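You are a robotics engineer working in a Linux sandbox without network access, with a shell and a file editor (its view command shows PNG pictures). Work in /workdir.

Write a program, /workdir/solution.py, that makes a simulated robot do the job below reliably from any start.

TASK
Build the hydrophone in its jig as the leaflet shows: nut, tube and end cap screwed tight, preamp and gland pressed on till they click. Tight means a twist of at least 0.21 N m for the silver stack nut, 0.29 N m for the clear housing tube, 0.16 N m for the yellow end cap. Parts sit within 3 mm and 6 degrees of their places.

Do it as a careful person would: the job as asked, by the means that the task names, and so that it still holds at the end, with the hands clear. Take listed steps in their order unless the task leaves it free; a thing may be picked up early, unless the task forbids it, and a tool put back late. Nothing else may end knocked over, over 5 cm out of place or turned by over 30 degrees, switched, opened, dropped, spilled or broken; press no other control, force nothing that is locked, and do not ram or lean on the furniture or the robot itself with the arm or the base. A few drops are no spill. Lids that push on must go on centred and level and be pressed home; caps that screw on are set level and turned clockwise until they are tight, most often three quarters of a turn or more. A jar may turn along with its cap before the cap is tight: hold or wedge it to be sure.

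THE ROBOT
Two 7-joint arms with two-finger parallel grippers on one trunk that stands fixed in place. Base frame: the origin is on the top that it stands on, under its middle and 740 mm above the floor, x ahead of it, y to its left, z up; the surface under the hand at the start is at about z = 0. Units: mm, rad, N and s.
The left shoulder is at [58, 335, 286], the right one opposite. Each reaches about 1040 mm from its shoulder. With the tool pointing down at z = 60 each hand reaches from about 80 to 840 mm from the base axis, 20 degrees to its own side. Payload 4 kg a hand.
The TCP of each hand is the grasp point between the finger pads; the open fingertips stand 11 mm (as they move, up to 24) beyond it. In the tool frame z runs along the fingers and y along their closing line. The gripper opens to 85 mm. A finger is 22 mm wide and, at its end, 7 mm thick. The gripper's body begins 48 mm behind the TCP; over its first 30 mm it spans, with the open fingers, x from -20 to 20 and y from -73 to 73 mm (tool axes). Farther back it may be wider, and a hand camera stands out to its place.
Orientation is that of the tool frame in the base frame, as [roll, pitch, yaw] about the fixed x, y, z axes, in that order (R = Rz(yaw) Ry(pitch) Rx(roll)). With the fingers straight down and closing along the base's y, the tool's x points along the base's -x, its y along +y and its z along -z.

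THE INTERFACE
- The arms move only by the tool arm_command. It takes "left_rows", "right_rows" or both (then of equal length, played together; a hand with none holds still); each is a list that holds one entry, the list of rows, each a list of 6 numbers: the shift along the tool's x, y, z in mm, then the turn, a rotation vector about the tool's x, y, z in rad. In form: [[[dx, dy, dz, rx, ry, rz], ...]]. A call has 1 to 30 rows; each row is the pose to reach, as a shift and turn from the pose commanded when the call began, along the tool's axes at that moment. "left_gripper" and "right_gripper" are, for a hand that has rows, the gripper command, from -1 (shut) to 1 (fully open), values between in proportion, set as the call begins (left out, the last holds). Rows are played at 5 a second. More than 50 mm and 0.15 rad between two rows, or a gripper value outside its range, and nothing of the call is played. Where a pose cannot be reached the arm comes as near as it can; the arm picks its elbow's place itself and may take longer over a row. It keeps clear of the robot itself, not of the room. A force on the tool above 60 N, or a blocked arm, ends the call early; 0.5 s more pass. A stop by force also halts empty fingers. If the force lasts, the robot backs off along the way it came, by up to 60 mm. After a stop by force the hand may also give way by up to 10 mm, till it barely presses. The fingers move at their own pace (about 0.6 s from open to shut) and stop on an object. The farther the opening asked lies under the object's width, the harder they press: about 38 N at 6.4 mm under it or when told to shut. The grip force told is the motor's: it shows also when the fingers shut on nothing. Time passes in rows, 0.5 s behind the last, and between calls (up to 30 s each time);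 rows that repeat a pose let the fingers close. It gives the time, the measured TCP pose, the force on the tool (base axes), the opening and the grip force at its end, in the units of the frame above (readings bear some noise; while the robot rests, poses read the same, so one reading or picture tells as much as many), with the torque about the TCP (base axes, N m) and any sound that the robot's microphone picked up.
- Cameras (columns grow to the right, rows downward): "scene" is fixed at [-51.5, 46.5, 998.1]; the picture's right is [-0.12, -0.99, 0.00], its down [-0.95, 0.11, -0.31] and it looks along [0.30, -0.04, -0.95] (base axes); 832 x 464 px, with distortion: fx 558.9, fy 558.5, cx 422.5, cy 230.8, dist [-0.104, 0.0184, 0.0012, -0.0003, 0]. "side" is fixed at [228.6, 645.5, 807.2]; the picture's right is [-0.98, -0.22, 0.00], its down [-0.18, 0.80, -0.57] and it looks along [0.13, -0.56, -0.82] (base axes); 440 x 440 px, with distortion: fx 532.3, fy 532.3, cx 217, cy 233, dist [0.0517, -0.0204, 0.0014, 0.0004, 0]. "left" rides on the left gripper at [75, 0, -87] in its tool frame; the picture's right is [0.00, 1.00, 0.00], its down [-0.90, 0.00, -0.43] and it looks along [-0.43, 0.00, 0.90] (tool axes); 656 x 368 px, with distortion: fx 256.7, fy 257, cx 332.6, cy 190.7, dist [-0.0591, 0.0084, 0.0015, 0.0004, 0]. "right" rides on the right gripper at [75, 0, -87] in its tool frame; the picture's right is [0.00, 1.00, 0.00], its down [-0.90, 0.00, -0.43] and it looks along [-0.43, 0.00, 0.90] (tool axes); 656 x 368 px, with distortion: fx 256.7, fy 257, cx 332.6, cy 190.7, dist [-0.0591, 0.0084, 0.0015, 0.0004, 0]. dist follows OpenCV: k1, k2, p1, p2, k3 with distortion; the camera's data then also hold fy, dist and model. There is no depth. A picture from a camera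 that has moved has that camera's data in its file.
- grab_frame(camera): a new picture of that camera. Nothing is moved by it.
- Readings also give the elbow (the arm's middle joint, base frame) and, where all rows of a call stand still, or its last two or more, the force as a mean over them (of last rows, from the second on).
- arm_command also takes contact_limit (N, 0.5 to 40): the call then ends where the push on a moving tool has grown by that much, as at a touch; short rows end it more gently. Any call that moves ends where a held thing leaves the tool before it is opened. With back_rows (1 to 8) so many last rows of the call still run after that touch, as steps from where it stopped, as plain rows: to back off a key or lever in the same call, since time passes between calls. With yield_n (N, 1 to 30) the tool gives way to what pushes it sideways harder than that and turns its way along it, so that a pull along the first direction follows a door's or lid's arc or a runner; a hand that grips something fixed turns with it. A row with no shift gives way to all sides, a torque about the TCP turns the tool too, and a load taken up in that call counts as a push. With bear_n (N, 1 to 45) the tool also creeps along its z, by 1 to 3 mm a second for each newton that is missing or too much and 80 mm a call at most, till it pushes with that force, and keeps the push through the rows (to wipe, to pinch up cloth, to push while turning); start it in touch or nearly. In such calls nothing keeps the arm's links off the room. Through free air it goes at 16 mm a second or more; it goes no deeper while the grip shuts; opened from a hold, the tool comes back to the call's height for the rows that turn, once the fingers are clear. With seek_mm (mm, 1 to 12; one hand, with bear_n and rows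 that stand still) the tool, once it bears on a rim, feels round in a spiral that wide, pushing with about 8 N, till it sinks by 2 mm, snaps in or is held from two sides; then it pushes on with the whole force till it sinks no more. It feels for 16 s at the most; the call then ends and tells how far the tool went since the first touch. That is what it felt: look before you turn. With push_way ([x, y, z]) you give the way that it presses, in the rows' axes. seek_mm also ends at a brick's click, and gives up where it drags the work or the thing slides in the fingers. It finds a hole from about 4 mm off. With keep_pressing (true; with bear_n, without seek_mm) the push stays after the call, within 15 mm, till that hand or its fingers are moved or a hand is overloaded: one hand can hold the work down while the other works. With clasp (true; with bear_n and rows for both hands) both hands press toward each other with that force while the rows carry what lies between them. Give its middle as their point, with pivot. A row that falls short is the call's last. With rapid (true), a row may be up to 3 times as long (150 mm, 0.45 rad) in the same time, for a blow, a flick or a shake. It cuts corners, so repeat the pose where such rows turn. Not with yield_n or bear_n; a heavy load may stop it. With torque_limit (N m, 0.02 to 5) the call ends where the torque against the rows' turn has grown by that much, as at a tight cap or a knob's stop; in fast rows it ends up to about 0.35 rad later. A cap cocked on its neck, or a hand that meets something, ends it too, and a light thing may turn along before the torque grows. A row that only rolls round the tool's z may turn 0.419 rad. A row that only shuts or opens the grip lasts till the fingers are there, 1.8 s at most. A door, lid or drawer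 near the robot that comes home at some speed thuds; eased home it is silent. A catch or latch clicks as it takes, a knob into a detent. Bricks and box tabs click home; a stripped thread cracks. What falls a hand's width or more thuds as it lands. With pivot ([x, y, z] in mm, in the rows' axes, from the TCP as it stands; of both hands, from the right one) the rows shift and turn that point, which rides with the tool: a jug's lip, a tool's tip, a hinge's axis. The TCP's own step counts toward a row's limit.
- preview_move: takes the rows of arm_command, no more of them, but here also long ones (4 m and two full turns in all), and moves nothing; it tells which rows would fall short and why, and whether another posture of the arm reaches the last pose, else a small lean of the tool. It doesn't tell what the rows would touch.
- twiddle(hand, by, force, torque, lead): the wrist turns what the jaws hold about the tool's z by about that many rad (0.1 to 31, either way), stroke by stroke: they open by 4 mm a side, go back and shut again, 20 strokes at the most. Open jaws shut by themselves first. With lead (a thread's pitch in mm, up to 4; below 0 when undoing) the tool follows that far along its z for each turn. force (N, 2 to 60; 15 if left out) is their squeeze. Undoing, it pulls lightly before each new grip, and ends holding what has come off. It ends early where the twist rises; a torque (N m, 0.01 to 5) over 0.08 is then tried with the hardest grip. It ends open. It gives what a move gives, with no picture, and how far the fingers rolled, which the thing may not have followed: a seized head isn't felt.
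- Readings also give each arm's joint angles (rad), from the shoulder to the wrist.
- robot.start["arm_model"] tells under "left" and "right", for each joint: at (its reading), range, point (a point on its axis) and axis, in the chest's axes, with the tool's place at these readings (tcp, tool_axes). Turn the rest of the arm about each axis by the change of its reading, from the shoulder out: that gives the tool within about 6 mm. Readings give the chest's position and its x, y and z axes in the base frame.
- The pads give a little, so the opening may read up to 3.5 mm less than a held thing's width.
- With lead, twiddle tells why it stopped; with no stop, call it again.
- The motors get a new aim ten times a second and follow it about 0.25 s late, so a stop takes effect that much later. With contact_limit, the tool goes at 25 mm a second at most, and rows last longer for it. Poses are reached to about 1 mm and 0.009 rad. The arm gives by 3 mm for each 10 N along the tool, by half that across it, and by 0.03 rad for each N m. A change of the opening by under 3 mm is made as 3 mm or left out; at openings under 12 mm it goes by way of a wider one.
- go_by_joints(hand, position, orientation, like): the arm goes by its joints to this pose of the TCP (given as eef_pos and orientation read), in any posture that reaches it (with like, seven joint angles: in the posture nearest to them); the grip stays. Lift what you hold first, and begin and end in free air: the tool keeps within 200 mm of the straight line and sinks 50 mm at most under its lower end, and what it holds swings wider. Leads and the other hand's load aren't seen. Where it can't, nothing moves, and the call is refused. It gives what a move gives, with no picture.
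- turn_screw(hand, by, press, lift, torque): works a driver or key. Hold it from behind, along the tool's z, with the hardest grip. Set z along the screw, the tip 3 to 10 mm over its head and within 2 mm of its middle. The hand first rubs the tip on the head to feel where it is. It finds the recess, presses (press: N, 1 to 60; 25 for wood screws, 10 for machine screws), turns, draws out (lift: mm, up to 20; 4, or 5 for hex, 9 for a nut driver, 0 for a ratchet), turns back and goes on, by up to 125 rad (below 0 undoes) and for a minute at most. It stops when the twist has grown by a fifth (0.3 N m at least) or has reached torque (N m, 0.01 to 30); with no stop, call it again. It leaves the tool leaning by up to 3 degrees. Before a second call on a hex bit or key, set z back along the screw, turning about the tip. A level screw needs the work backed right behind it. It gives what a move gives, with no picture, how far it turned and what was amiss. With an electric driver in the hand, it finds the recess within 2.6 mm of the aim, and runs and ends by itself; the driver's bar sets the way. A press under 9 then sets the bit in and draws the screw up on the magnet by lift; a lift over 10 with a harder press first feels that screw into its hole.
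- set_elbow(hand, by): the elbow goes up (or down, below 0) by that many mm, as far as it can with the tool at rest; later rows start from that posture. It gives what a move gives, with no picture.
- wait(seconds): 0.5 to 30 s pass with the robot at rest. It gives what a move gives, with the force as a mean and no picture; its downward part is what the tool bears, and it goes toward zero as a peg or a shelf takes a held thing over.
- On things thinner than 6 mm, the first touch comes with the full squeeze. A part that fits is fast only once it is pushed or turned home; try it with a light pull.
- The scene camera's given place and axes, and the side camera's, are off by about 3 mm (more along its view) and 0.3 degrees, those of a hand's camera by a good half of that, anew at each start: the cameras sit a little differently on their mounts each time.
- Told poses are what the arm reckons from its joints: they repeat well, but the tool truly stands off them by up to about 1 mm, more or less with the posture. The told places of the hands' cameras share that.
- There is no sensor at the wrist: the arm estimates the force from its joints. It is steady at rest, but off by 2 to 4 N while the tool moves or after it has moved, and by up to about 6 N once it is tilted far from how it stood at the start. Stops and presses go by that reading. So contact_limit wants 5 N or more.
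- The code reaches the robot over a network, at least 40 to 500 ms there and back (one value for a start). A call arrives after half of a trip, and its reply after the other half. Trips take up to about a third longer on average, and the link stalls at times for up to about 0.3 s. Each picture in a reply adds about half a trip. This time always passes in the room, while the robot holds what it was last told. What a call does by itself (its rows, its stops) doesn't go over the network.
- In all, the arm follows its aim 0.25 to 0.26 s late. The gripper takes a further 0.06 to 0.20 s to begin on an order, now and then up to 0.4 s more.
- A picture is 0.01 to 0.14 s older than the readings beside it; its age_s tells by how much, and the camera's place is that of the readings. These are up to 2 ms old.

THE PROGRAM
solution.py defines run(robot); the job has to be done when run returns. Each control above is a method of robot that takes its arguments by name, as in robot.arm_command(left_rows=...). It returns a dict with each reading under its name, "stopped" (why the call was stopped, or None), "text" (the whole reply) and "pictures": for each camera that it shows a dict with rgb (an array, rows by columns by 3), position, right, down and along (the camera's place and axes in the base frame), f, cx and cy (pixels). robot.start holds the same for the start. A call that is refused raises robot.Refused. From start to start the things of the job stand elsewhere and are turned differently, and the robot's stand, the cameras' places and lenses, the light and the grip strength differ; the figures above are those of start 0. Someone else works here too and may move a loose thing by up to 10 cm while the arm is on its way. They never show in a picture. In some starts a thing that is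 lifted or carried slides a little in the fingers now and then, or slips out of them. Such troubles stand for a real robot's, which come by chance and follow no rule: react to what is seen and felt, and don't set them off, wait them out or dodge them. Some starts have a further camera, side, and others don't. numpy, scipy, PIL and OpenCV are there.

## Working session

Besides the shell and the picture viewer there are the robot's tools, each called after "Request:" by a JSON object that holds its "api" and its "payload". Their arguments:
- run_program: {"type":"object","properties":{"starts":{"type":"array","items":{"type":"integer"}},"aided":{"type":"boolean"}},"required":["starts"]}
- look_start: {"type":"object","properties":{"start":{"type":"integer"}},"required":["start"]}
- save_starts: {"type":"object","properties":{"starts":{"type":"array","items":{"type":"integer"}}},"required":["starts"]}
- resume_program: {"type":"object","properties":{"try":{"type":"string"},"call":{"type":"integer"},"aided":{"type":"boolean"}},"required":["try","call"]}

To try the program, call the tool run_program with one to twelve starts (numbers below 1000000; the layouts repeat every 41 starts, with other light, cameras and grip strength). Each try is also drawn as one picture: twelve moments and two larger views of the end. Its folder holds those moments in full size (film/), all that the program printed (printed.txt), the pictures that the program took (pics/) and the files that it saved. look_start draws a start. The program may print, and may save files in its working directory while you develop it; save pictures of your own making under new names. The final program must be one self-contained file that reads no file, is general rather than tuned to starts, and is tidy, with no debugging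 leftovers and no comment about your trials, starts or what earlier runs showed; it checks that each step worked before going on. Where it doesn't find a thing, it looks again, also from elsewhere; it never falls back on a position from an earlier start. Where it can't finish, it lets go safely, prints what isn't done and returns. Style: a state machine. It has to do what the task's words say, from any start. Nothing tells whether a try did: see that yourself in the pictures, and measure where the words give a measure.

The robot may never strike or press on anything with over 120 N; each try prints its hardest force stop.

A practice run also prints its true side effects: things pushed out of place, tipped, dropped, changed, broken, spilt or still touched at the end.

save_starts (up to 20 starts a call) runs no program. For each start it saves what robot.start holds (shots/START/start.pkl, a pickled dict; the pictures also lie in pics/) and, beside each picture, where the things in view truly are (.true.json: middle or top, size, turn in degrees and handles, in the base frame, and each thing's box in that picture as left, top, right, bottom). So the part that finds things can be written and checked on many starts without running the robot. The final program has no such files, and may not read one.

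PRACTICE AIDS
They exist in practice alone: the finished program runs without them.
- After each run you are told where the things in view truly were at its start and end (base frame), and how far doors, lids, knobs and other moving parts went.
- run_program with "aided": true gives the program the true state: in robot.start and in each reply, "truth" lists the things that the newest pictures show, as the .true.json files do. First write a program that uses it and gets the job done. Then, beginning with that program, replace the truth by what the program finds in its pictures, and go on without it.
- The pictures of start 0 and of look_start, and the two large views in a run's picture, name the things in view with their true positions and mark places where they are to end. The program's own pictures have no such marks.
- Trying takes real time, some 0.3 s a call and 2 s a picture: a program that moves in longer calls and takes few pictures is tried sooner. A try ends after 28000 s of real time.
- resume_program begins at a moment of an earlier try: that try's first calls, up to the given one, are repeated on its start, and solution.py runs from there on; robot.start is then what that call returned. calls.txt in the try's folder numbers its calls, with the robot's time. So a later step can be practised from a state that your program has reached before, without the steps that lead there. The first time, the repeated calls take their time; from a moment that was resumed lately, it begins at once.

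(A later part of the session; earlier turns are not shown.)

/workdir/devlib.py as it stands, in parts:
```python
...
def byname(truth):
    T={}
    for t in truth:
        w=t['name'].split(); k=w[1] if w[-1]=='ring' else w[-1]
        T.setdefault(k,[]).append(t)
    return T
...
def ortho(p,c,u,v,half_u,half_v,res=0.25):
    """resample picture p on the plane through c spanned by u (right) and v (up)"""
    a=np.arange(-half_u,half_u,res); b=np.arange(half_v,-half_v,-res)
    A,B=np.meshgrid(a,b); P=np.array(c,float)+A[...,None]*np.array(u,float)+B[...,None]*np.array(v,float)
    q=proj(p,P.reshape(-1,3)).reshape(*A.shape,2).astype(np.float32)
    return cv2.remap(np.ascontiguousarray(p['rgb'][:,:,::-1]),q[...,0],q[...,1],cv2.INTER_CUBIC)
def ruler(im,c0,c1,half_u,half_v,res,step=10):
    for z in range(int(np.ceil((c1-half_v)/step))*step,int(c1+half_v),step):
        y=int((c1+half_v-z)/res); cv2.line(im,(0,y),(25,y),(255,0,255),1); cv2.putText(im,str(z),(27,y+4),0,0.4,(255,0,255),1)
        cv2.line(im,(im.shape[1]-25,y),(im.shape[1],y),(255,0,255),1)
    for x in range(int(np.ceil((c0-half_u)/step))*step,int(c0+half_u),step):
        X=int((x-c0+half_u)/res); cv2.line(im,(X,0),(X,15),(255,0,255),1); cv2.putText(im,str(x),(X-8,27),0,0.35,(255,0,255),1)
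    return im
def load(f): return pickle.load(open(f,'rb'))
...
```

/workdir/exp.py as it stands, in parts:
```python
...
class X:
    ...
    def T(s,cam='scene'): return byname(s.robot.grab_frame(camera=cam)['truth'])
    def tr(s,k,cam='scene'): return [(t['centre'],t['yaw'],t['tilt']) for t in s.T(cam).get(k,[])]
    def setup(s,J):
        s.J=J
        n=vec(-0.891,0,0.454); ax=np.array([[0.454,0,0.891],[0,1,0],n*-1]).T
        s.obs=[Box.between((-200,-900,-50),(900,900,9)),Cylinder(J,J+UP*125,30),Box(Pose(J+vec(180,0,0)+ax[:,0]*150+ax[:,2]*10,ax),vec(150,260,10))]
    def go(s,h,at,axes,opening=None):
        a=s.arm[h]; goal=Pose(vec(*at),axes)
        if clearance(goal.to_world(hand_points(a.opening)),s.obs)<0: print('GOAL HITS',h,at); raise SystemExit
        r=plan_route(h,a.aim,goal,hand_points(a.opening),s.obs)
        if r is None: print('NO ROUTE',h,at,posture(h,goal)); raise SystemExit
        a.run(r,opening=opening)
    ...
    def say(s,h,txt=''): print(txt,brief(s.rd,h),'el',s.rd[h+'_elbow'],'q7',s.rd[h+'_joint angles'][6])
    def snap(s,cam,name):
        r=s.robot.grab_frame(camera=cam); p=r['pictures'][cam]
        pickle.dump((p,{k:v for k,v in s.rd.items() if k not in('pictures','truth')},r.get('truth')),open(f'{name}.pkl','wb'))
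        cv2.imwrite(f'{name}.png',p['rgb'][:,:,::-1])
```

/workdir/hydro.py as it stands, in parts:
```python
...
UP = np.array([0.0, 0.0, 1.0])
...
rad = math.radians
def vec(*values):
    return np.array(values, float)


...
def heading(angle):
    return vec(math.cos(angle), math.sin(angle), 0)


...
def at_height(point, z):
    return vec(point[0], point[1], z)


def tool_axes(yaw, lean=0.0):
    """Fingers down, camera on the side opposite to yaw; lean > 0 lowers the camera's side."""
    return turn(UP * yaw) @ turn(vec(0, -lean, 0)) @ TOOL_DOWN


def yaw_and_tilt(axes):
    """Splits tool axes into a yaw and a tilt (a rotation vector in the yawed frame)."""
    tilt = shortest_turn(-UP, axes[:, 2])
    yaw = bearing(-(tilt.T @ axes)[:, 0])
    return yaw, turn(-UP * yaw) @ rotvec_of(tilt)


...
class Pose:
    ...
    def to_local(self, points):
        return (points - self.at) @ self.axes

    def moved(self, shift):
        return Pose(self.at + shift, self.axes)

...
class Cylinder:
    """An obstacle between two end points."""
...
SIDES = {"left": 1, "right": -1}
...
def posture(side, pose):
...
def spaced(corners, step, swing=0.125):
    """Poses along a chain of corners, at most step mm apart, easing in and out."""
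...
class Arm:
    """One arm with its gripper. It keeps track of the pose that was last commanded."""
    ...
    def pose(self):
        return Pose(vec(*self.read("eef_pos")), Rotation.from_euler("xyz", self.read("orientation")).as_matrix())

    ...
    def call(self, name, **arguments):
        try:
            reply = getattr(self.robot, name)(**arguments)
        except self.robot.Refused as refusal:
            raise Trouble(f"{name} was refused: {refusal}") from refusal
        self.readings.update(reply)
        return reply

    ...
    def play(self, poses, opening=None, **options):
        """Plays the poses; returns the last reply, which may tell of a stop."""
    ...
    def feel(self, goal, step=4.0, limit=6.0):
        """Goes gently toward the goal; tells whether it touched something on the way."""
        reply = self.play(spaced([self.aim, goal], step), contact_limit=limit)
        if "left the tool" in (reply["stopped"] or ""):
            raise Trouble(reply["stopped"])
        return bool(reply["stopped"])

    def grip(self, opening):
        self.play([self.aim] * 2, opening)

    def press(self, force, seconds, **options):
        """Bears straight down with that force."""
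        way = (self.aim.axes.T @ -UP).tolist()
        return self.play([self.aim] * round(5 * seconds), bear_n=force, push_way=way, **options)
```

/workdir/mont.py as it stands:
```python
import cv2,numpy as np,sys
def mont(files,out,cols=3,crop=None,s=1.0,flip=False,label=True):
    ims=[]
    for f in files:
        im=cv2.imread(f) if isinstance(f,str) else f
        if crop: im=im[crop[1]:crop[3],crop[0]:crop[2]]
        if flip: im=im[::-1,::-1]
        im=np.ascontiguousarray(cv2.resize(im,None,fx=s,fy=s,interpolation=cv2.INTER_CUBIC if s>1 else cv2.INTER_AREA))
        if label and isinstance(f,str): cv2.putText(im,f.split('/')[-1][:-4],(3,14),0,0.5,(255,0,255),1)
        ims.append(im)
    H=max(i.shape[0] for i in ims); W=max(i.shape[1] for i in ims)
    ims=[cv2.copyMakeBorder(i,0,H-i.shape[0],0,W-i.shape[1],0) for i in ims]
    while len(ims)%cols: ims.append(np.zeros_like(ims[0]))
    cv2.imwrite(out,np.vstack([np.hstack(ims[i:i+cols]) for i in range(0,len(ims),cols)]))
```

View /workdir/v/a.png

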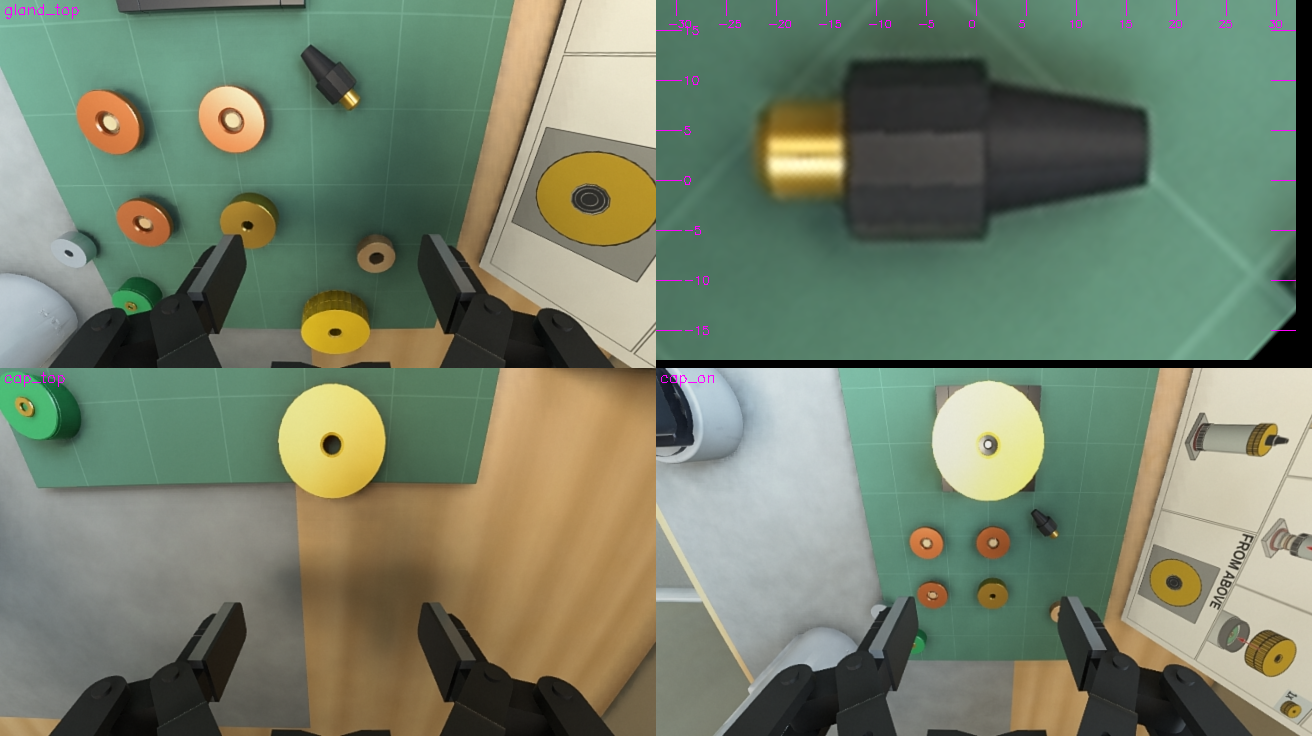

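```bash
cd /workdir
cat > solution.py <<'E'
import sys; sys.path.insert(0,'/workdir')
from exp import *
def run(robot):
    x=X(robot); J=vec(305,-40,0); x.setup(J); x.obs.append(Cylinder(J,J+UP*146,30))
    h='right'; a=x.arm[h]
    t=x.T()['gland'][0]; g=vec(*t['centre']); az=rad(t['yaw']-90); u=heading(az)
    print(t)
    R=tool_axes(az)   # camera toward the plug end
    foot=at_height(g,17.2)-u*19.5
    at=at_height(foot+u*(10.5+11),9+1.2+23.8)
    x.go(h,at+UP*150,R,opening=32); x.go(h,at+UP*30,R); a.feel(Pose(at,R),6); a.grip(0); x.say(h,'grip'); print(x.tr('gland')); x.snap(h,'g_grip')
    loc=a.aim.to_local(foot); print(loc)
    a.run([a.aim.moved(UP*170)],25); print(x.tr('gland')); x.snap(h,'g_held')
    best=None
    for y in range(0,360,10):
        R=tool_axes(rad(y),rad(90)); p=Pose(J+UP*160-R@loc,R); q=posture(h,p)
        if q.slack>0: print(y,round(q.slack,2),q.wrist.round(),round(q.roll,2))
        if q.wrist[0]<480 and (best is None or q.slack>best[0]): best=(q.slack,p)
    p=best[1]
    x.go(h,p.at+UP*40,p.axes); x.say(h); a.run([p],10); print(x.tr('gland')); x.snap(h,'g_over'); x.snap('scene','g_scene')
    print(a.feel(p.moved(-UP*26),2)); x.say(h,'down'); print(x.tr('gland'))
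    for f in (6,12,18,25):
        r=a.press(f,2); x.say(h,f'press{f}'); print(x.tr('gland'))
        if 'heard' in r['text']: break
    a.grip(32); a.run([a.aim.moved(UP*40)],10); print(x.tr('gland'))
E
```

```text
(no output)
```

Request:
{"api": "resume_program", "payload": {"try": "021_start1", "call": 116, "aided": true}}

```text
start 1: the program crashed; ended at 423 s after 25 calls; force stops 0; side effects: none; picture: runs/022_start1/film.png
truly, at the start (base frame, mm): red seal ring middle [395.0, 80.0, 20.0], turned -88.0 degrees; blue insulating sleeve middle [255.0, 82.0, 32.0], turned -92.0 degrees; cream piezo ring middle [310.0, 130.0, 21.0], turned -94.0 degrees; copper contact ring middle [235.0, -145.0, 20.0], turned -85.0 degrees; cream piezo ring middle [310.0, 200.0, 21.0], turned -89.0 degrees; copper contact ring middle [235.0, -215.0, 20.0], turned -89.0 degrees; cream piezo ring middle [235.0, 130.0, 21.0], turned -89.0 degrees; copper contact ring middle [310.0, -145.0, 20.0], turned -90.0 degrees; cream piezo ring middle [235.0, 200.0, 21.0], turned -94.0 degrees; brass tail weight middle [310.0, -215.0, 16.0], turned -92.0 degrees; silver stack nut middle [166.0, -241.0, 16.0], turned -60.0 degrees; green preamp can middle [200.0, -293.0, 18.0], turned 91.0 degrees; clear housing tube middle [484.0, 192.0, 33.0], turned -76.0 degrees; yellow end cap middle [370.0, -317.0, 19.0], turned 98.0 degrees; black cable gland middle [427.0, -187.0, 18.0], turned -138.0 degrees; hydrophone leaflet middle [593.0, -60.0, 133.0], turned -92.0 degrees
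truly, at the end (base frame, mm): red seal ring middle [304.0, -41.0, 21.0], turned 155.0 degrees; blue insulating sleeve middle [255.0, 82.0, 32.0], turned -92.0 degrees; cream piezo ring middle [310.0, 130.0, 21.0], turned -94.0 degrees; copper contact ring middle [235.0, -145.0, 20.0], turned -85.0 degrees; cream piezo ring middle [310.0, 200.0, 21.0], turned -89.0 degrees; copper contact ring middle [235.0, -215.0, 20.0], turned -89.0 degrees; cream piezo ring middle [235.0, 130.0, 21.0], turned -89.0 degrees; copper contact ring middle [310.0, -145.0, 20.0], turned -90.0 degrees; cream piezo ring middle [235.0, 200.0, 21.0], turned -94.0 degrees; brass tail weight middle [310.0, -215.0, 16.0], turned -92.0 degrees; silver stack nut middle [166.0, -241.0, 16.0], turned -60.0 degrees; green preamp can middle [200.0, -293.0, 18.0], turned 91.0 degrees; clear housing tube middle [305.0, -40.0, 80.0], turned -15.0 degrees; yellow end cap middle [305.0, -40.0, 136.0], turned 101.0 degrees; black cable gland middle [305.0, -40.0, 157.0], turned -93.0 degrees; hydrophone foot middle [305.0, -40.0, 66.0], turned -89.0 degrees
{'name': 'black cable gland', 'centre': [367.0, -123.0, 19.0], 'size': [19.0, 19.0, 39.0], 'yaw': -137.0, 'tilt': 90, 'foot_top_z': [8.0, 29.0]}
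grip r t=395.8 p=[365.5, -121.0, 33.4] F=[-0.1, 0.8, -0.6] Mz=-0.03 w=18.4 gf=44.4   el [232.0, -152.0, 626.0] q7 -0.983
[([367.0, -123.0, 19.0], -137.0, 90)]
[21.69873875  0.0923583  16.53672742]
[([367.0, -123.0, 190.0], -137.0, 90)]
90 0.14 [ 305. -366.  182.] 3.57
100 0.46 [ 362. -361.  182.] 3.34
110 0.42 [ 417. -346.  182.] 3.16
120 0.34 [ 468. -322.  182.] 3.02
130 0.25 [ 515. -290.  182.] 2.91
140 0.15 [ 555. -250.  182.] 2.82
150 0.04 [ 587. -203.  182.] 2.75
310 0.04 [ 95. 210. 182.] 3.53
320 0.12 [ 55. 170. 182.] 3.46
330 0.05 [ 23. 123. 182.] 3.38
 r t=403.6 p=[307.5, -55.6, 220.9] F=[-2.5, 1.3, 2.5] Mz=-0.28 w=18.4 gf=45.0   el [404.1, -314.1, 528.1] q7 0.168
[([304.0, -41.0, 179.0], -94.0, 0)]
True
down r t=409.6 p=[308.1, -55.3, 166.1] F=[-2.7, 0.5, 3.5] Mz=-0.29 w=18.4 gf=45.0 stopped in row 11 (right hand): the force on the tool changed by as mu  el [438.9, -317.1, 467.9] q7 0.276
[([305.0, -40.0, 163.0], -93.0, 0)]
press6 r t=412.7 p=[308.0, -55.6, 166.2] F=[-2.6, 2.3, 6.4] Mz=-0.3 w=18.4 gf=45.0   el [440.0, -317.2, 466.1] q7 0.279
[([305.0, -41.0, 163.0], -93.0, 0)]
press12 r t=415.9 p=[308.0, -55.3, 160.4] F=[-1.2, 3.4, 11.0] Mz=-0.2 w=18.4 gf=45.0   el [443.2, -318.1, 459.1] q7 0.291
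[([305.0, -40.0, 158.0], -93.0, 0)]
press18 r t=419.1 p=[308.1, -55.2, 159.6] F=[-0.8, 2.3, 19.9] Mz=-0.33 w=18.4 gf=44.9  ['heard: snap'] el [444.9, -319.0, 456.0] q7 0.295
[([305.0, -40.0, 157.0], -93.0, 1)]
Traceback (most recent call last):
  File "solution.py", line 25, in run
    a.grip(32); a.run([a.aim.moved(UP*40)],10); print(x.tr('gland'))
                ~~~~~^^^^^^^^^^^^^^^^^^^^^^^^^
  File "/workdir/hydro.py", line 333, in run
    raise Trouble(f"the {self.side} hand fell short of its aim")
hydro.Trouble: the right hand fell short of its aim
```

```bash
cd /workdir; tail -6 runs/022_start1/calls.txt
cat > solution.py <<'E'
import sys; sys.path.insert(0,'/workdir')
from exp import *
def run(robot):
    x=X(robot); J=vec(305,-40,0); x.setup(J); x.obs.append(Cylinder(J,J+UP*146,30))
    h='right'; a=x.arm[h]; a.opening=0
    x.say(h); print(x.rd['text'][-400:])
    r=a.call('wait',seconds=0.5); x.say(h)
    a.grip(32); x.say(h); print(x.rd['text'][-300:])
    a.play(spaced([a.aim,a.aim.moved(UP*40)],10)); x.say(h);print(x.rd['text'][-300:])
E
```

```text
136 415.9 s arm_command
137 416.2 s grab_frame
138 419.1 s arm_command
139 419.3 s grab_frame
140 421.2 s arm_command
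141 423.0 s arm_command
```

Request:
{"api": "resume_program", "payload": {"try": "022_start1", "call": 138, "aided": true}}

```text
start 1: the program ran to its end; ended at 424 s after 3 calls; force stops 0; side effects: none; picture: runs/023_start1/film.png
truly, at the start (base frame, mm): red seal ring middle [395.0, 80.0, 20.0], turned -88.0 degrees; blue insulating sleeve middle [255.0, 82.0, 32.0], turned -92.0 degrees; cream piezo ring middle [310.0, 130.0, 21.0], turned -94.0 degrees; copper contact ring middle [235.0, -145.0, 20.0], turned -85.0 degrees; cream piezo ring middle [310.0, 200.0, 21.0], turned -89.0 degrees; copper contact ring middle [235.0, -215.0, 20.0], turned -89.0 degrees; cream piezo ring middle [235.0, 130.0, 21.0], turned -89.0 degrees; copper contact ring middle [310.0, -145.0, 20.0], turned -90.0 degrees; cream piezo ring middle [235.0, 200.0, 21.0], turned -94.0 degrees; brass tail weight middle [310.0, -215.0, 16.0], turned -92.0 degrees; silver stack nut middle [166.0, -241.0, 16.0], turned -60.0 degrees; green preamp can middle [200.0, -293.0, 18.0], turned 91.0 degrees; clear housing tube middle [484.0, 192.0, 33.0], turned -76.0 degrees; yellow end cap middle [370.0, -317.0, 19.0], turned 98.0 degrees; black cable gland middle [427.0, -187.0, 18.0], turned -138.0 degrees; hydrophone leaflet middle [593.0, -60.0, 133.0], turned -92.0 degrees
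truly, at the end (base frame, mm): red seal ring middle [304.0, -41.0, 21.0], turned 155.0 degrees; blue insulating sleeve middle [255.0, 82.0, 32.0], turned -92.0 degrees; cream piezo ring middle [310.0, 130.0, 21.0], turned -94.0 degrees; copper contact ring middle [235.0, -145.0, 20.0], turned -85.0 degrees; cream piezo ring middle [310.0, 200.0, 21.0], turned -89.0 degrees; copper contact ring middle [235.0, -215.0, 20.0], turned -89.0 degrees; cream piezo ring middle [235.0, 130.0, 21.0], turned -89.0 degrees; copper contact ring middle [310.0, -145.0, 20.0], turned -90.0 degrees; cream piezo ring middle [235.0, 200.0, 21.0], turned -94.0 degrees; brass tail weight middle [310.0, -215.0, 16.0], turned -92.0 degrees; silver stack nut middle [166.0, -241.0, 16.0], turned -60.0 degrees; green preamp can middle [200.0, -293.0, 18.0], turned 91.0 degrees; clear housing tube middle [305.0, -40.0, 80.0], turned -15.0 degrees; yellow end cap middle [305.0, -40.0, 136.0], turned 101.0 degrees; black cable gland middle [305.0, -40.0, 157.0], turned -93.0 degrees; hydrophone foot middle [305.0, -40.0, 66.0], turned -89.0 degrees
 r t=419.1 p=[308.3, -55.3, 159.2] F=[-0.8, 2.3, 19.9] Mz=-0.33 w=18.4 gf=44.6  ['heard: snap'] el [445.1, -318.9, 456.2] q7 0.295
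t_mean force: [-0.79, 2.66, 17.09]
right_moment: [-0.29, 0.1, -0.33]
right_width: 18.4
right_grip_force: 44.6
right_joint angles: [0.044, 1.152, 0.182, 2.258, -1.325, 1.686, 0.295]
right_elbow: [445.1, -318.9, 456.2]
right joints allow a turn about the tool's z of: [3.316, -2.793]
chest position: [-0.1, -0.1, 285.9]
chest axes: [[1.0, 0.0, 0.0002], [0.0, 1.0, 0.0], [-0.0002, 0.0, 1.0]]
heard: snap
 r t=420.3 p=[308.3, -55.2, 159.2] F=[-0.9, 2.2, 19.6] Mz=-0.33 w=18.4 gf=44.7   el [445.1, -318.9, 456.2] q7 0.295
 r t=422.3 p=[308.3, -55.2, 159.2] F=[-2.2, 1.4, 3.6] Mz=-0.22 w=32.0 gf=0.1   el [443.9, -318.8, 457.1] q7 0.291
h: 32.0
right_grip_force: 0.1
right_joint angles: [0.044, 1.148, 0.182, 2.26, -1.325, 1.682, 0.291]
right_elbow: [443.9, -318.8, 457.1]
right joints allow a turn about the tool's z of: [3.316, -2.793]
chest position: [-0.1, -0.1, 285.9]
chest axes: [[1.0, 0.0, 0.0], [0.0, 1.0, 0.0], [0.0, 0.0, 1.0]]
 r t=424.1 p=[307.7, -56.3, 193.2] F=[-3.0, 1.1, 3.2] Mz=-0.33 w=32.0 gf=0.0   el [423.1, -319.0, 499.0] q7 0.223
: 32.0
right_grip_force: 0.0
right_joint angles: [0.044, 1.037, 0.194, 2.302, -1.312, 1.686, 0.223]
right_elbow: [423.1, -319.0, 499.0]
right joints allow a turn about the tool's z of: [3.316, -2.967]
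chest position: [-0.1, -0.1, 285.9]
chest axes: [[1.0, 0.0, 0.0], [0.0, 1.0, 0.0], [0.0, 0.0, 1.0]]
```

```bash
cd /workdir; python -c "
from mont import mont
mont([f'shots/{i}/pics/'+sorted(x for x in __import__('os').listdir(f'shots/{i}/pics') if x.endswith('scene.png'))[0] for i in (2,5,7,8,11,12,13,16,17)],'v/a.png',3,crop=(60,20,780,420),s=0.8,label=False)"; ls shots/2 shots/2/pics
```

```text
shots/2:
pics
start.pkl

shots/2/pics:
000_left.json
000_left.png
000_left.true.json
000_right.json
000_right.png
000_right.true.json
000_scene.json
000_scene.png
000_scene.true.json
000_side.json
000_side.png
000_side.true.json
```

View /workdir/v/a.png

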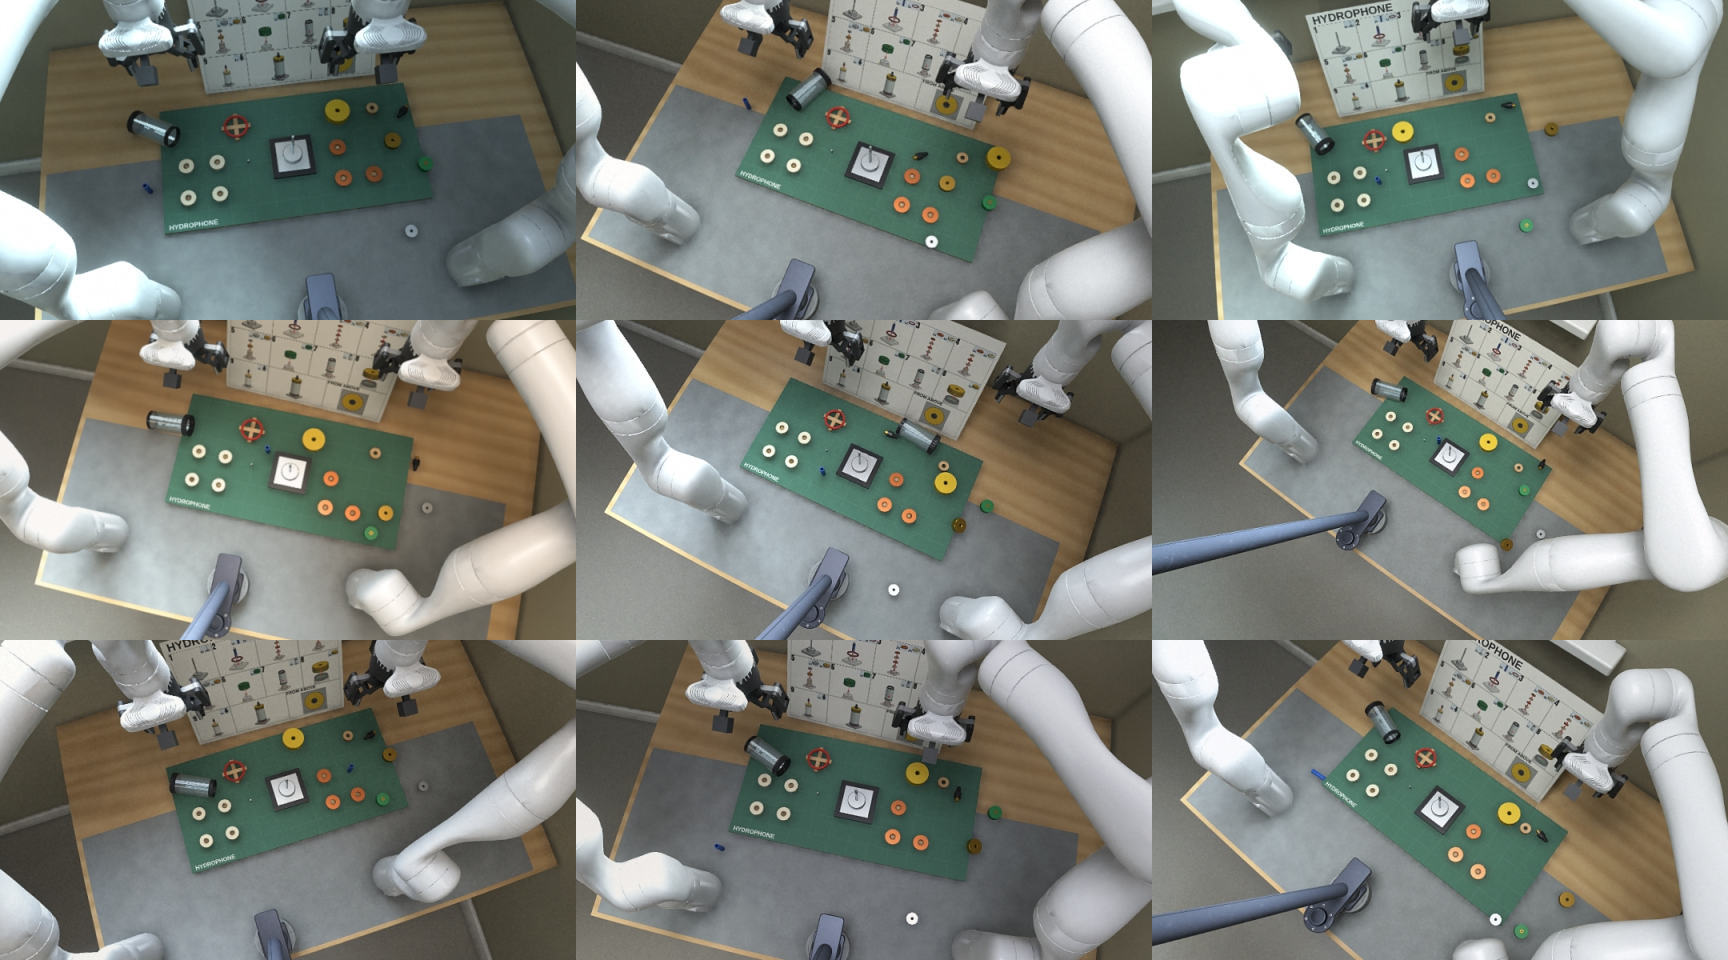

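```bash
cd /workdir; cat > /tmp/st.py <<'E'
import sys; sys.path.insert(0,'/workdir')
from hydro import *
import pickle
for i in range(20):
    s=pickle.load(open(f'shots/{i}/start.pkl','rb'))
    out=f'{i:2d}'
    for h in SIDES:
        a=Arm(None,h,s); p=posture(h,a.pose); y,t=yaw_and_tilt(a.pose.axes)
        out+=f" | {a.pose.at.round()} y{math.degrees(y):4.0f} q={np.round(s[h+'_joint angles'],1)} dz={p.elbow[2]-s[h+'_elbow'][2]:.0f} r={p.roll:.1f}"
    print(out)
print(s.keys()); print(s['arm_model']['left']); print({k:v for k,v in s['pictures']['left'].items() if k!='rgb'})
E
python /tmp/st.py
```

```text
 0 | [463. 284. 286.] y  -0 q=[-0.4  0.3 -0.7  1.6  0.2  1.3  2.8] dz=9 r=0.1 | [ 444. -116.  253.] y  -0 q=[ 0.1  0.4 -0.5  1.6  0.2  1.2  2.4] dz=6 r=5.8
 1 | [474. 265. 254.] y   0 q=[-0.5  0.5 -1.1  1.6  0.5  1.3  2.5] dz=32 r=0.2 | [ 413. -203.  357.] y  -0 q=[-0.5  0.4 -1.3  1.5  0.4  1.5  2.4] dz=22 r=5.9
 2 | [405. 218. 349.] y   0 q=[-0.2  0.2 -0.6  1.6  0.1  1.4  2.7] dz=2 r=0.3 | [ 362. -102.  353.] y  -0 q=[ 0.4  0.2 -0.3  1.5  0.1  1.4  2.4] dz=1 r=5.6
 3 | [434. 152. 330.] y  -0 q=[-0.1  0.3 -0.7  1.5  0.2  1.4  2.5] dz=8 r=0.5 | [ 498. -219.  300.] y  -0 q=[-0.4  0.6 -1.1  1.4  0.5  1.4  2.4] dz=36 r=6.0
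 4 | [491. 233. 276.] y   0 q=[-0.5  0.7 -1.3  1.5  0.6  1.4  2.3] dz=58 r=0.2 | [ 434. -151.  320.] y  -0 q=[-0.1  0.3 -0.7  1.5  0.2  1.4  2.5] dz=7 r=5.8
 5 | [424. 179. 298.] y  -0 q=[-0.1  0.3 -0.7  1.6  0.2  1.3  2.6] dz=6 r=0.4 | [ 409. -210.  348.] y  -0 q=[-0.6  0.4 -1.3  1.6  0.3  1.5  2.4] dz=21 r=5.9
 6 | [405. 217. 356.] y   0 q=[-0.1  0.1 -0.5  1.6  0.1  1.5  2.8] dz=1 r=0.3 | [ 486. -245.  313.] y  -0 q=[-0.5  0.5 -1.1  1.5  0.5  1.5  2.5] dz=33 r=6.1
 7 | [511. 363. 286.] y   0 q=[ 0.5  0.5  0.9  1.5 -0.4  1.4 -2.7] dz=17 r=6.2 | [458. -37. 360.] y   0 q=[ 0.5  0.4 -0.2  1.1  0.1  1.6  2.5] dz=-1 r=5.6
 8 | [439. 135. 270.] y  -0 q=[ 0.1  0.4 -0.5  1.6  0.2  1.2  2.5] dz=5 r=0.5 | [ 466. -280.  331.] y   0 q=[-0.7  0.6 -1.4  1.5  0.6  1.6  2.5] dz=52 r=6.1
 9 | [437. 323. 282.] y  -0 q=[-0.9  0.6 -1.5  1.7  0.6  1.4  2.4] dz=71 r=0.0 | [368. -74. 341.] y   0 q=[ 0.5  0.2 -0.2  1.5  0.1  1.4  2.4] dz=0 r=5.6
10 | [423. 181. 327.] y  -0 q=[-0.   0.2 -0.6  1.6  0.1  1.4  2.6] dz=3 r=0.4 | [ 412. -204.  341.] y   0 q=[-0.6  0.4 -1.3  1.6  0.4  1.5  2.4] dz=23 r=5.9
11 | [422. 181. 301.] y   0 q=[-0.1  0.3 -0.7  1.6  0.2  1.3  2.6] dz=6 r=0.4 | [ 495. -225.  281.] y  -0 q=[-0.4  0.6 -1.1  1.5  0.5  1.4  2.4] dz=40 r=6.0
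12 | [443. 124. 252.] y   0 q=[ 0.1  0.4 -0.6  1.6  0.2  1.2  2.4] dz=8 r=0.5 | [ 450. -305.  325.] y  -0 q=[-0.8  0.6 -1.5  1.6  0.6  1.6  2.4] dz=63 r=6.2
13 | [458.  38. 361.] y  -0 q=[ 0.2  0.6 -0.8  1.1  0.4  1.6  2.2] dz=19 r=0.6 | [ 417. -349.  314.] y   0 q=[ 2.  -0.7  1.3  1.7  0.7  1.6  2.4] dz=94 r=0.0
14 | [524. 259. 263.] y   0 q=[-0.5  0.8 -1.3  1.4  0.7  1.5  2.4] dz=73 r=0.2 | [ 361. -105.  352.] y   0 q=[ 0.4  0.2 -0.3  1.5  0.1  1.4  2.4] dz=1 r=5.6
15 | [387. 249. 308.] y   0 q=[-0.8  0.5 -1.6  1.7  0.5  1.4  2.3] dz=51 r=0.3 | [ 359. -112.  359.] y   0 q=[ 0.2  0.2 -0.5  1.5  0.1  1.5  2.4] dz=1 r=5.6
16 | [408. 213. 327.] y   0 q=[-0.6  0.3 -1.2  1.6  0.3  1.4  2.5] dz=17 r=0.3 | [ 444. -118.  275.] y  -0 q=[ 0.1  0.4 -0.6  1.5  0.2  1.3  2.4] dz=9 r=5.8
17 | [422. 183. 285.] y   0 q=[-0.1  0.3 -0.7  1.7  0.2  1.3  2.6] dz=6 r=0.4 | [ 471. -272.  264.] y   0 q=[-0.6  0.6 -1.3  1.6  0.6  1.4  2.4] dz=56 r=6.1
18 | [418. 192. 288.] y   0 q=[-0.   0.2 -0.5  1.7  0.1  1.2  2.7] dz=2 r=0.4 | [ 361. -106.  355.] y   0 q=[ 0.4  0.2 -0.3  1.5  0.1  1.5  2.4] dz=1 r=5.6
19 | [474. 267. 321.] y   0 q=[-0.5  0.4 -1.   1.5  0.4  1.4  2.6] dz=21 r=0.2 | [ 441. -129.  279.] y  -0 q=[ 0.   0.4 -0.6  1.6  0.2  1.3  2.4] dz=8 r=5.8
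dict_keys(['stopped', 'text', 't', 'left_eef_pos', 'left_orientation', 'left_contact_force', 'left_moment', 'left_width', 'left_grip_force', 'left_joint angles', 'left_elbow', 'right_eef_pos', 'right_orientation', 'right_contact_force', 'right_moment', 'right_width', 'right_grip_force', 'right_joint angles', 'right_elbow', 'chest position', 'chest axes', 'pictures', 'arm_model'])
{'at': [-0.51976, 0.42726, -1.01159, 1.47882, 0.3625, 1.43449, 2.64138], 'range': [[-3.05433, 3.05433], [-2.19911, 2.19911], [-3.05433, 3.05433], [0.03491, 2.53073], [-3.05433, 3.05433], [-2.04204, 2.04204], [-3.05433, 3.05433]], 'point': [[60.0, 330.0, -128.3], [57.3, 334.7, 0.0], [129.8, 383.5, 191.5], [202.9, 421.4, 385.2], [381.6, 317.1, 359.2], [473.6, 266.6, 344.9], [473.6, 266.4, 177.4]], 'axis': [[0.0, 0.0, -1.0], [-0.4967, 0.8679, 0.0], [0.3597, 0.2059, 0.9101], [0.406, 0.8437, -0.3513], [0.8696, -0.4749, -0.1355], [0.4793, 0.8777, 0.0001], [0.0004, -0.0001, -1.0]], 'slides': [False, False, False, False, False, False, False], 'tcp': [473.7, 266.4, 35.4], 'tool_axes': [[-1.0, -0.0004, -0.0004], [-0.0004, 1.0, -0.0001], [0.0004, -0.0001, -1.0]]}
{'position': array([398.3, 266.6, 408.4]), 'right': array([-0.0025,  1.    , -0.    ]), 'down': array([0.9025, 0.0022, 0.4306]), 'along': array([ 0.4306,  0.001 , -0.9025]), 'f': 256.7, 'cx': 332.6, 'cy': 190.7, 'fy': 257.0, 'dist': array([-0.0591,  0.0084,  0.0015,  0.0004,  0.    ]), 'model': 'radial', 'age_s': 0.1}
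```

```bash
cd /workdir; for d in runs/*; do echo $d: $(ls $d/*.pkl 2>/dev/null | xargs -n1 basename 2>/dev/null | tr '\n' ' '); done | cut -c1-600
```

```text
runs/002_start0: leaf0.pkl leaf1.pkl leaf2.pkl leaf3.pkl leaf4.pkl leaf5.pkl leaf6.pkl leaf7.pkl leaf8.pkl leaf_all.pkl
runs/003_start1: can.pkl cap.pkl contact.pkl gland.pkl jig.pkl jig2.pkl nut.pkl piezo.pkl pin.pkl seal.pkl sleeve.pkl stand.pkl tube.pkl weight.pkl
runs/004_start1: can_a.pkl can_b.pkl can_own.pkl cap_a.pkl cap_b.pkl cap_own.pkl nut_a.pkl nut_b.pkl nut_own.pkl side0.pkl side1.pkl side2.pkl weight_a.pkl weight_b.pkl weight_own.pkl
runs/005_start0: ring0_over.pkl ring1_over.pkl ring2_over.pkl ring3_over.pkl ring4_over.pkl ring5_over.pkl ring6_over.pkl seal_carry.pkl seal_grip.pkl seal_rel.pkl sleeve_over.pkl stack.pkl
runs/006_start18: seal35.pkl seal40.pkl seal44.pkl seal48.pkl seal52.pkl seal56.pkl seal70.pkl seal_carry.pkl seal_down.pkl seal_rel.pkl seal_up.pkl
runs/007_start18: seal_a.pkl seal_b.pkl seal_carry.pkl seal_down.pkl seal_rel.pkl seal_up.pkl
runs/008_start18: nut0.pkl nut1.pkl nut2.pkl
runs/009_start18: nut_done.pkl
runs/010_start18:
runs/011_start18:
runs/012_start1: seal_b.pkl seal_carry.pkl seal_down.pkl seal_rel.pkl seal_up.pkl tube0.pkl tube1.pkl tube2.pkl tube_in.pkl
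runs/013_start1: tube_upr.pkl
runs/014_start1:
runs/015_start1: s.pkl
runs/016_start1:
runs/017_start1: room0.pkl
runs/018_start1: hand0.pkl hand1.pkl tube_held.pkl tube_side.pkl tube_top.pkl
runs/019_start1: gland_top.pkl
runs/020_start1:
runs/021_start1: cap_held.pkl cap_on.pkl cap_top.pkl gland_top.pkl
runs/022_start1: g_grip.pkl g_held.pkl g_over.pkl g_scene.pkl
runs/023_start1:
```

```bash
cd /workdir; python -c "
from mont import mont
mont(['runs/004_start1/side0.png','runs/004_start1/side1.png','runs/004_start1/side2.png','runs/003_start1/jig.png','runs/005_start0/stack.png','runs/009_start18/nut_done.png'],'v/a.png',2,flip=True)"
```

```text
(no output)
```

View /workdir/v/a.png

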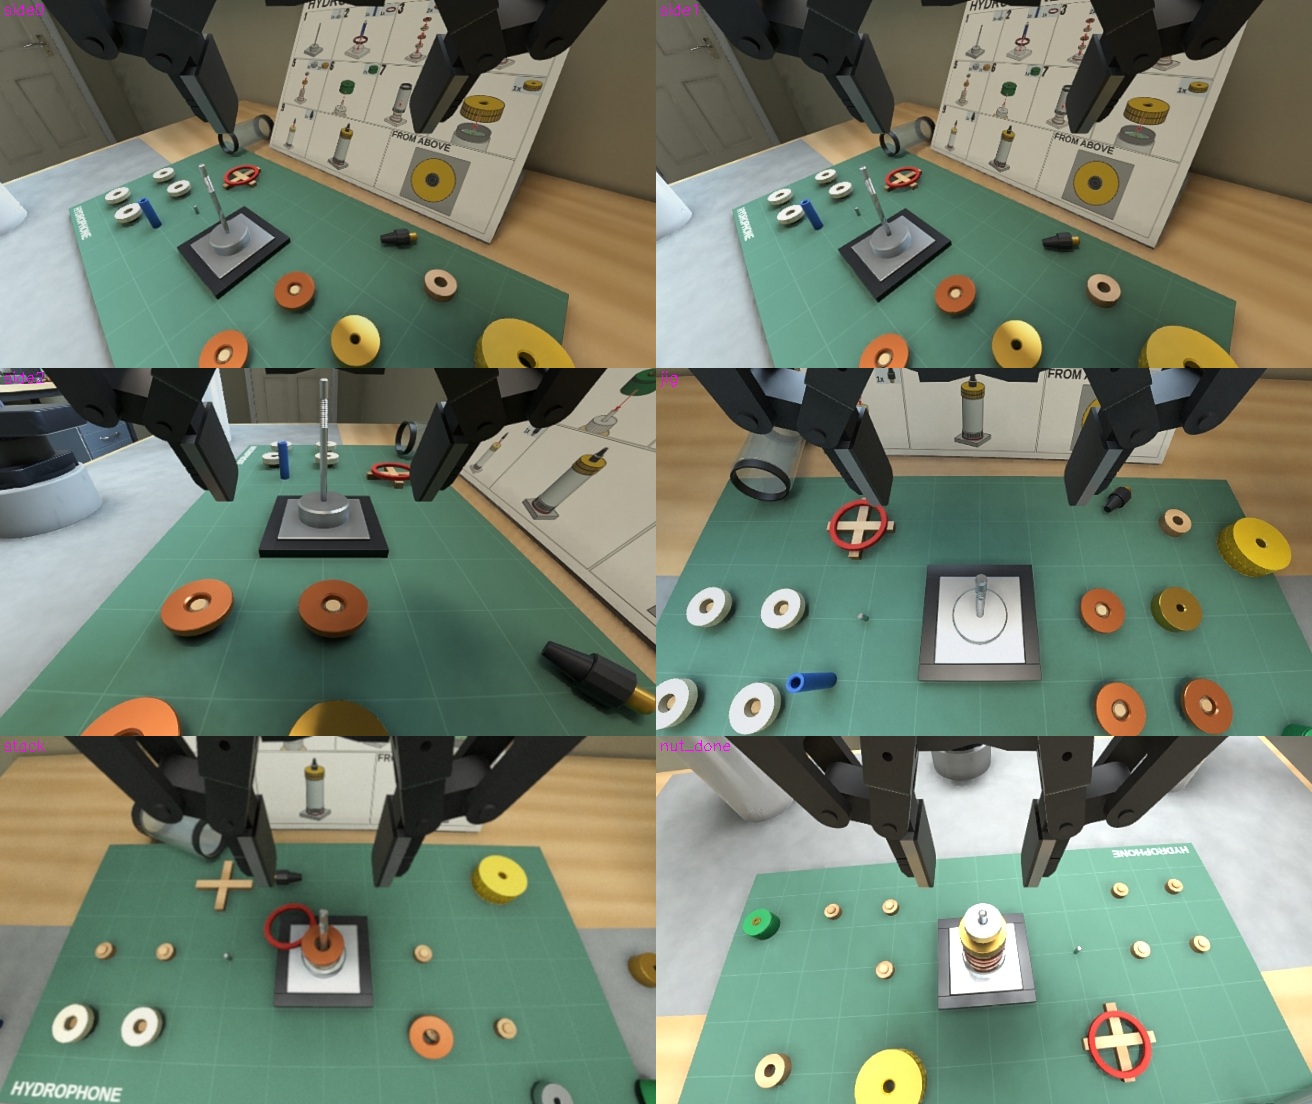

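```bash
cd /workdir; cat > /tmp/m.py <<'E'
import sys; sys.path.insert(0,'/workdir')
from devlib import *; from mont import mont
def side(f,k,hu,hv,res,step=5,c=None):
    p,rd,tr=load(f)
    if c is None: c=np.array(byname(tr)[k][0]['centre'],float)
    d=c-p['position']; d/=np.linalg.norm(d); u=np.cross(d,[0,0,1.]); u/=np.linalg.norm(u); v=np.cross(u,d)
    print(f,c,'elev',round(np.degrees(np.arcsin(-d[2]))),'dist',round(np.linalg.norm(c-p['position'])))
    return ruler(ortho(p,c,u,v,hu,hv,res),0,0,hu,hv,res,step)
R='runs/004_start1/'
ims=[side(R+'can_a.pkl','can',26,20,.125),side(R+'can_b.pkl','can',26,20,.125),side(R+'nut_a.pkl','nut',26,20,.125),side(R+'nut_b.pkl','nut',26,20,.125),side(R+'weight_a.pkl','weight',26,20,.125),side(R+'weight_b.pkl','weight',26,20,.125),side(R+'cap_a.pkl','cap',39,30,.1875),side(R+'cap_b.pkl','cap',39,30,.1875),side('runs/018_start1/tube_side.pkl','tube',78,60,.375,10)]
mont(ims,'v/a.png',3)
E
python /tmp/m.py
```

```text
runs/004_start1/can_a.pkl [ 200. -293.   18.] elev 16 dist 575
runs/004_start1/can_b.pkl [ 200. -293.   18.] elev 16 dist 575
runs/004_start1/nut_a.pkl [ 166. -241.   16.] elev 18 dist 536
runs/004_start1/nut_b.pkl [ 166. -241.   16.] elev 18 dist 536
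runs/004_start1/weight_a.pkl [329.  21. 231.] elev -13 dist 228
runs/004_start1/weight_b.pkl [329.  20. 181.] elev -1 dist 223
runs/004_start1/cap_a.pkl [330.  20. 238.] elev -15 dist 231
runs/004_start1/cap_b.pkl [330.  20. 187.] elev -2 dist 224
runs/018_start1/tube_side.pkl [396. 160.  65.] elev 32 dist 215
```

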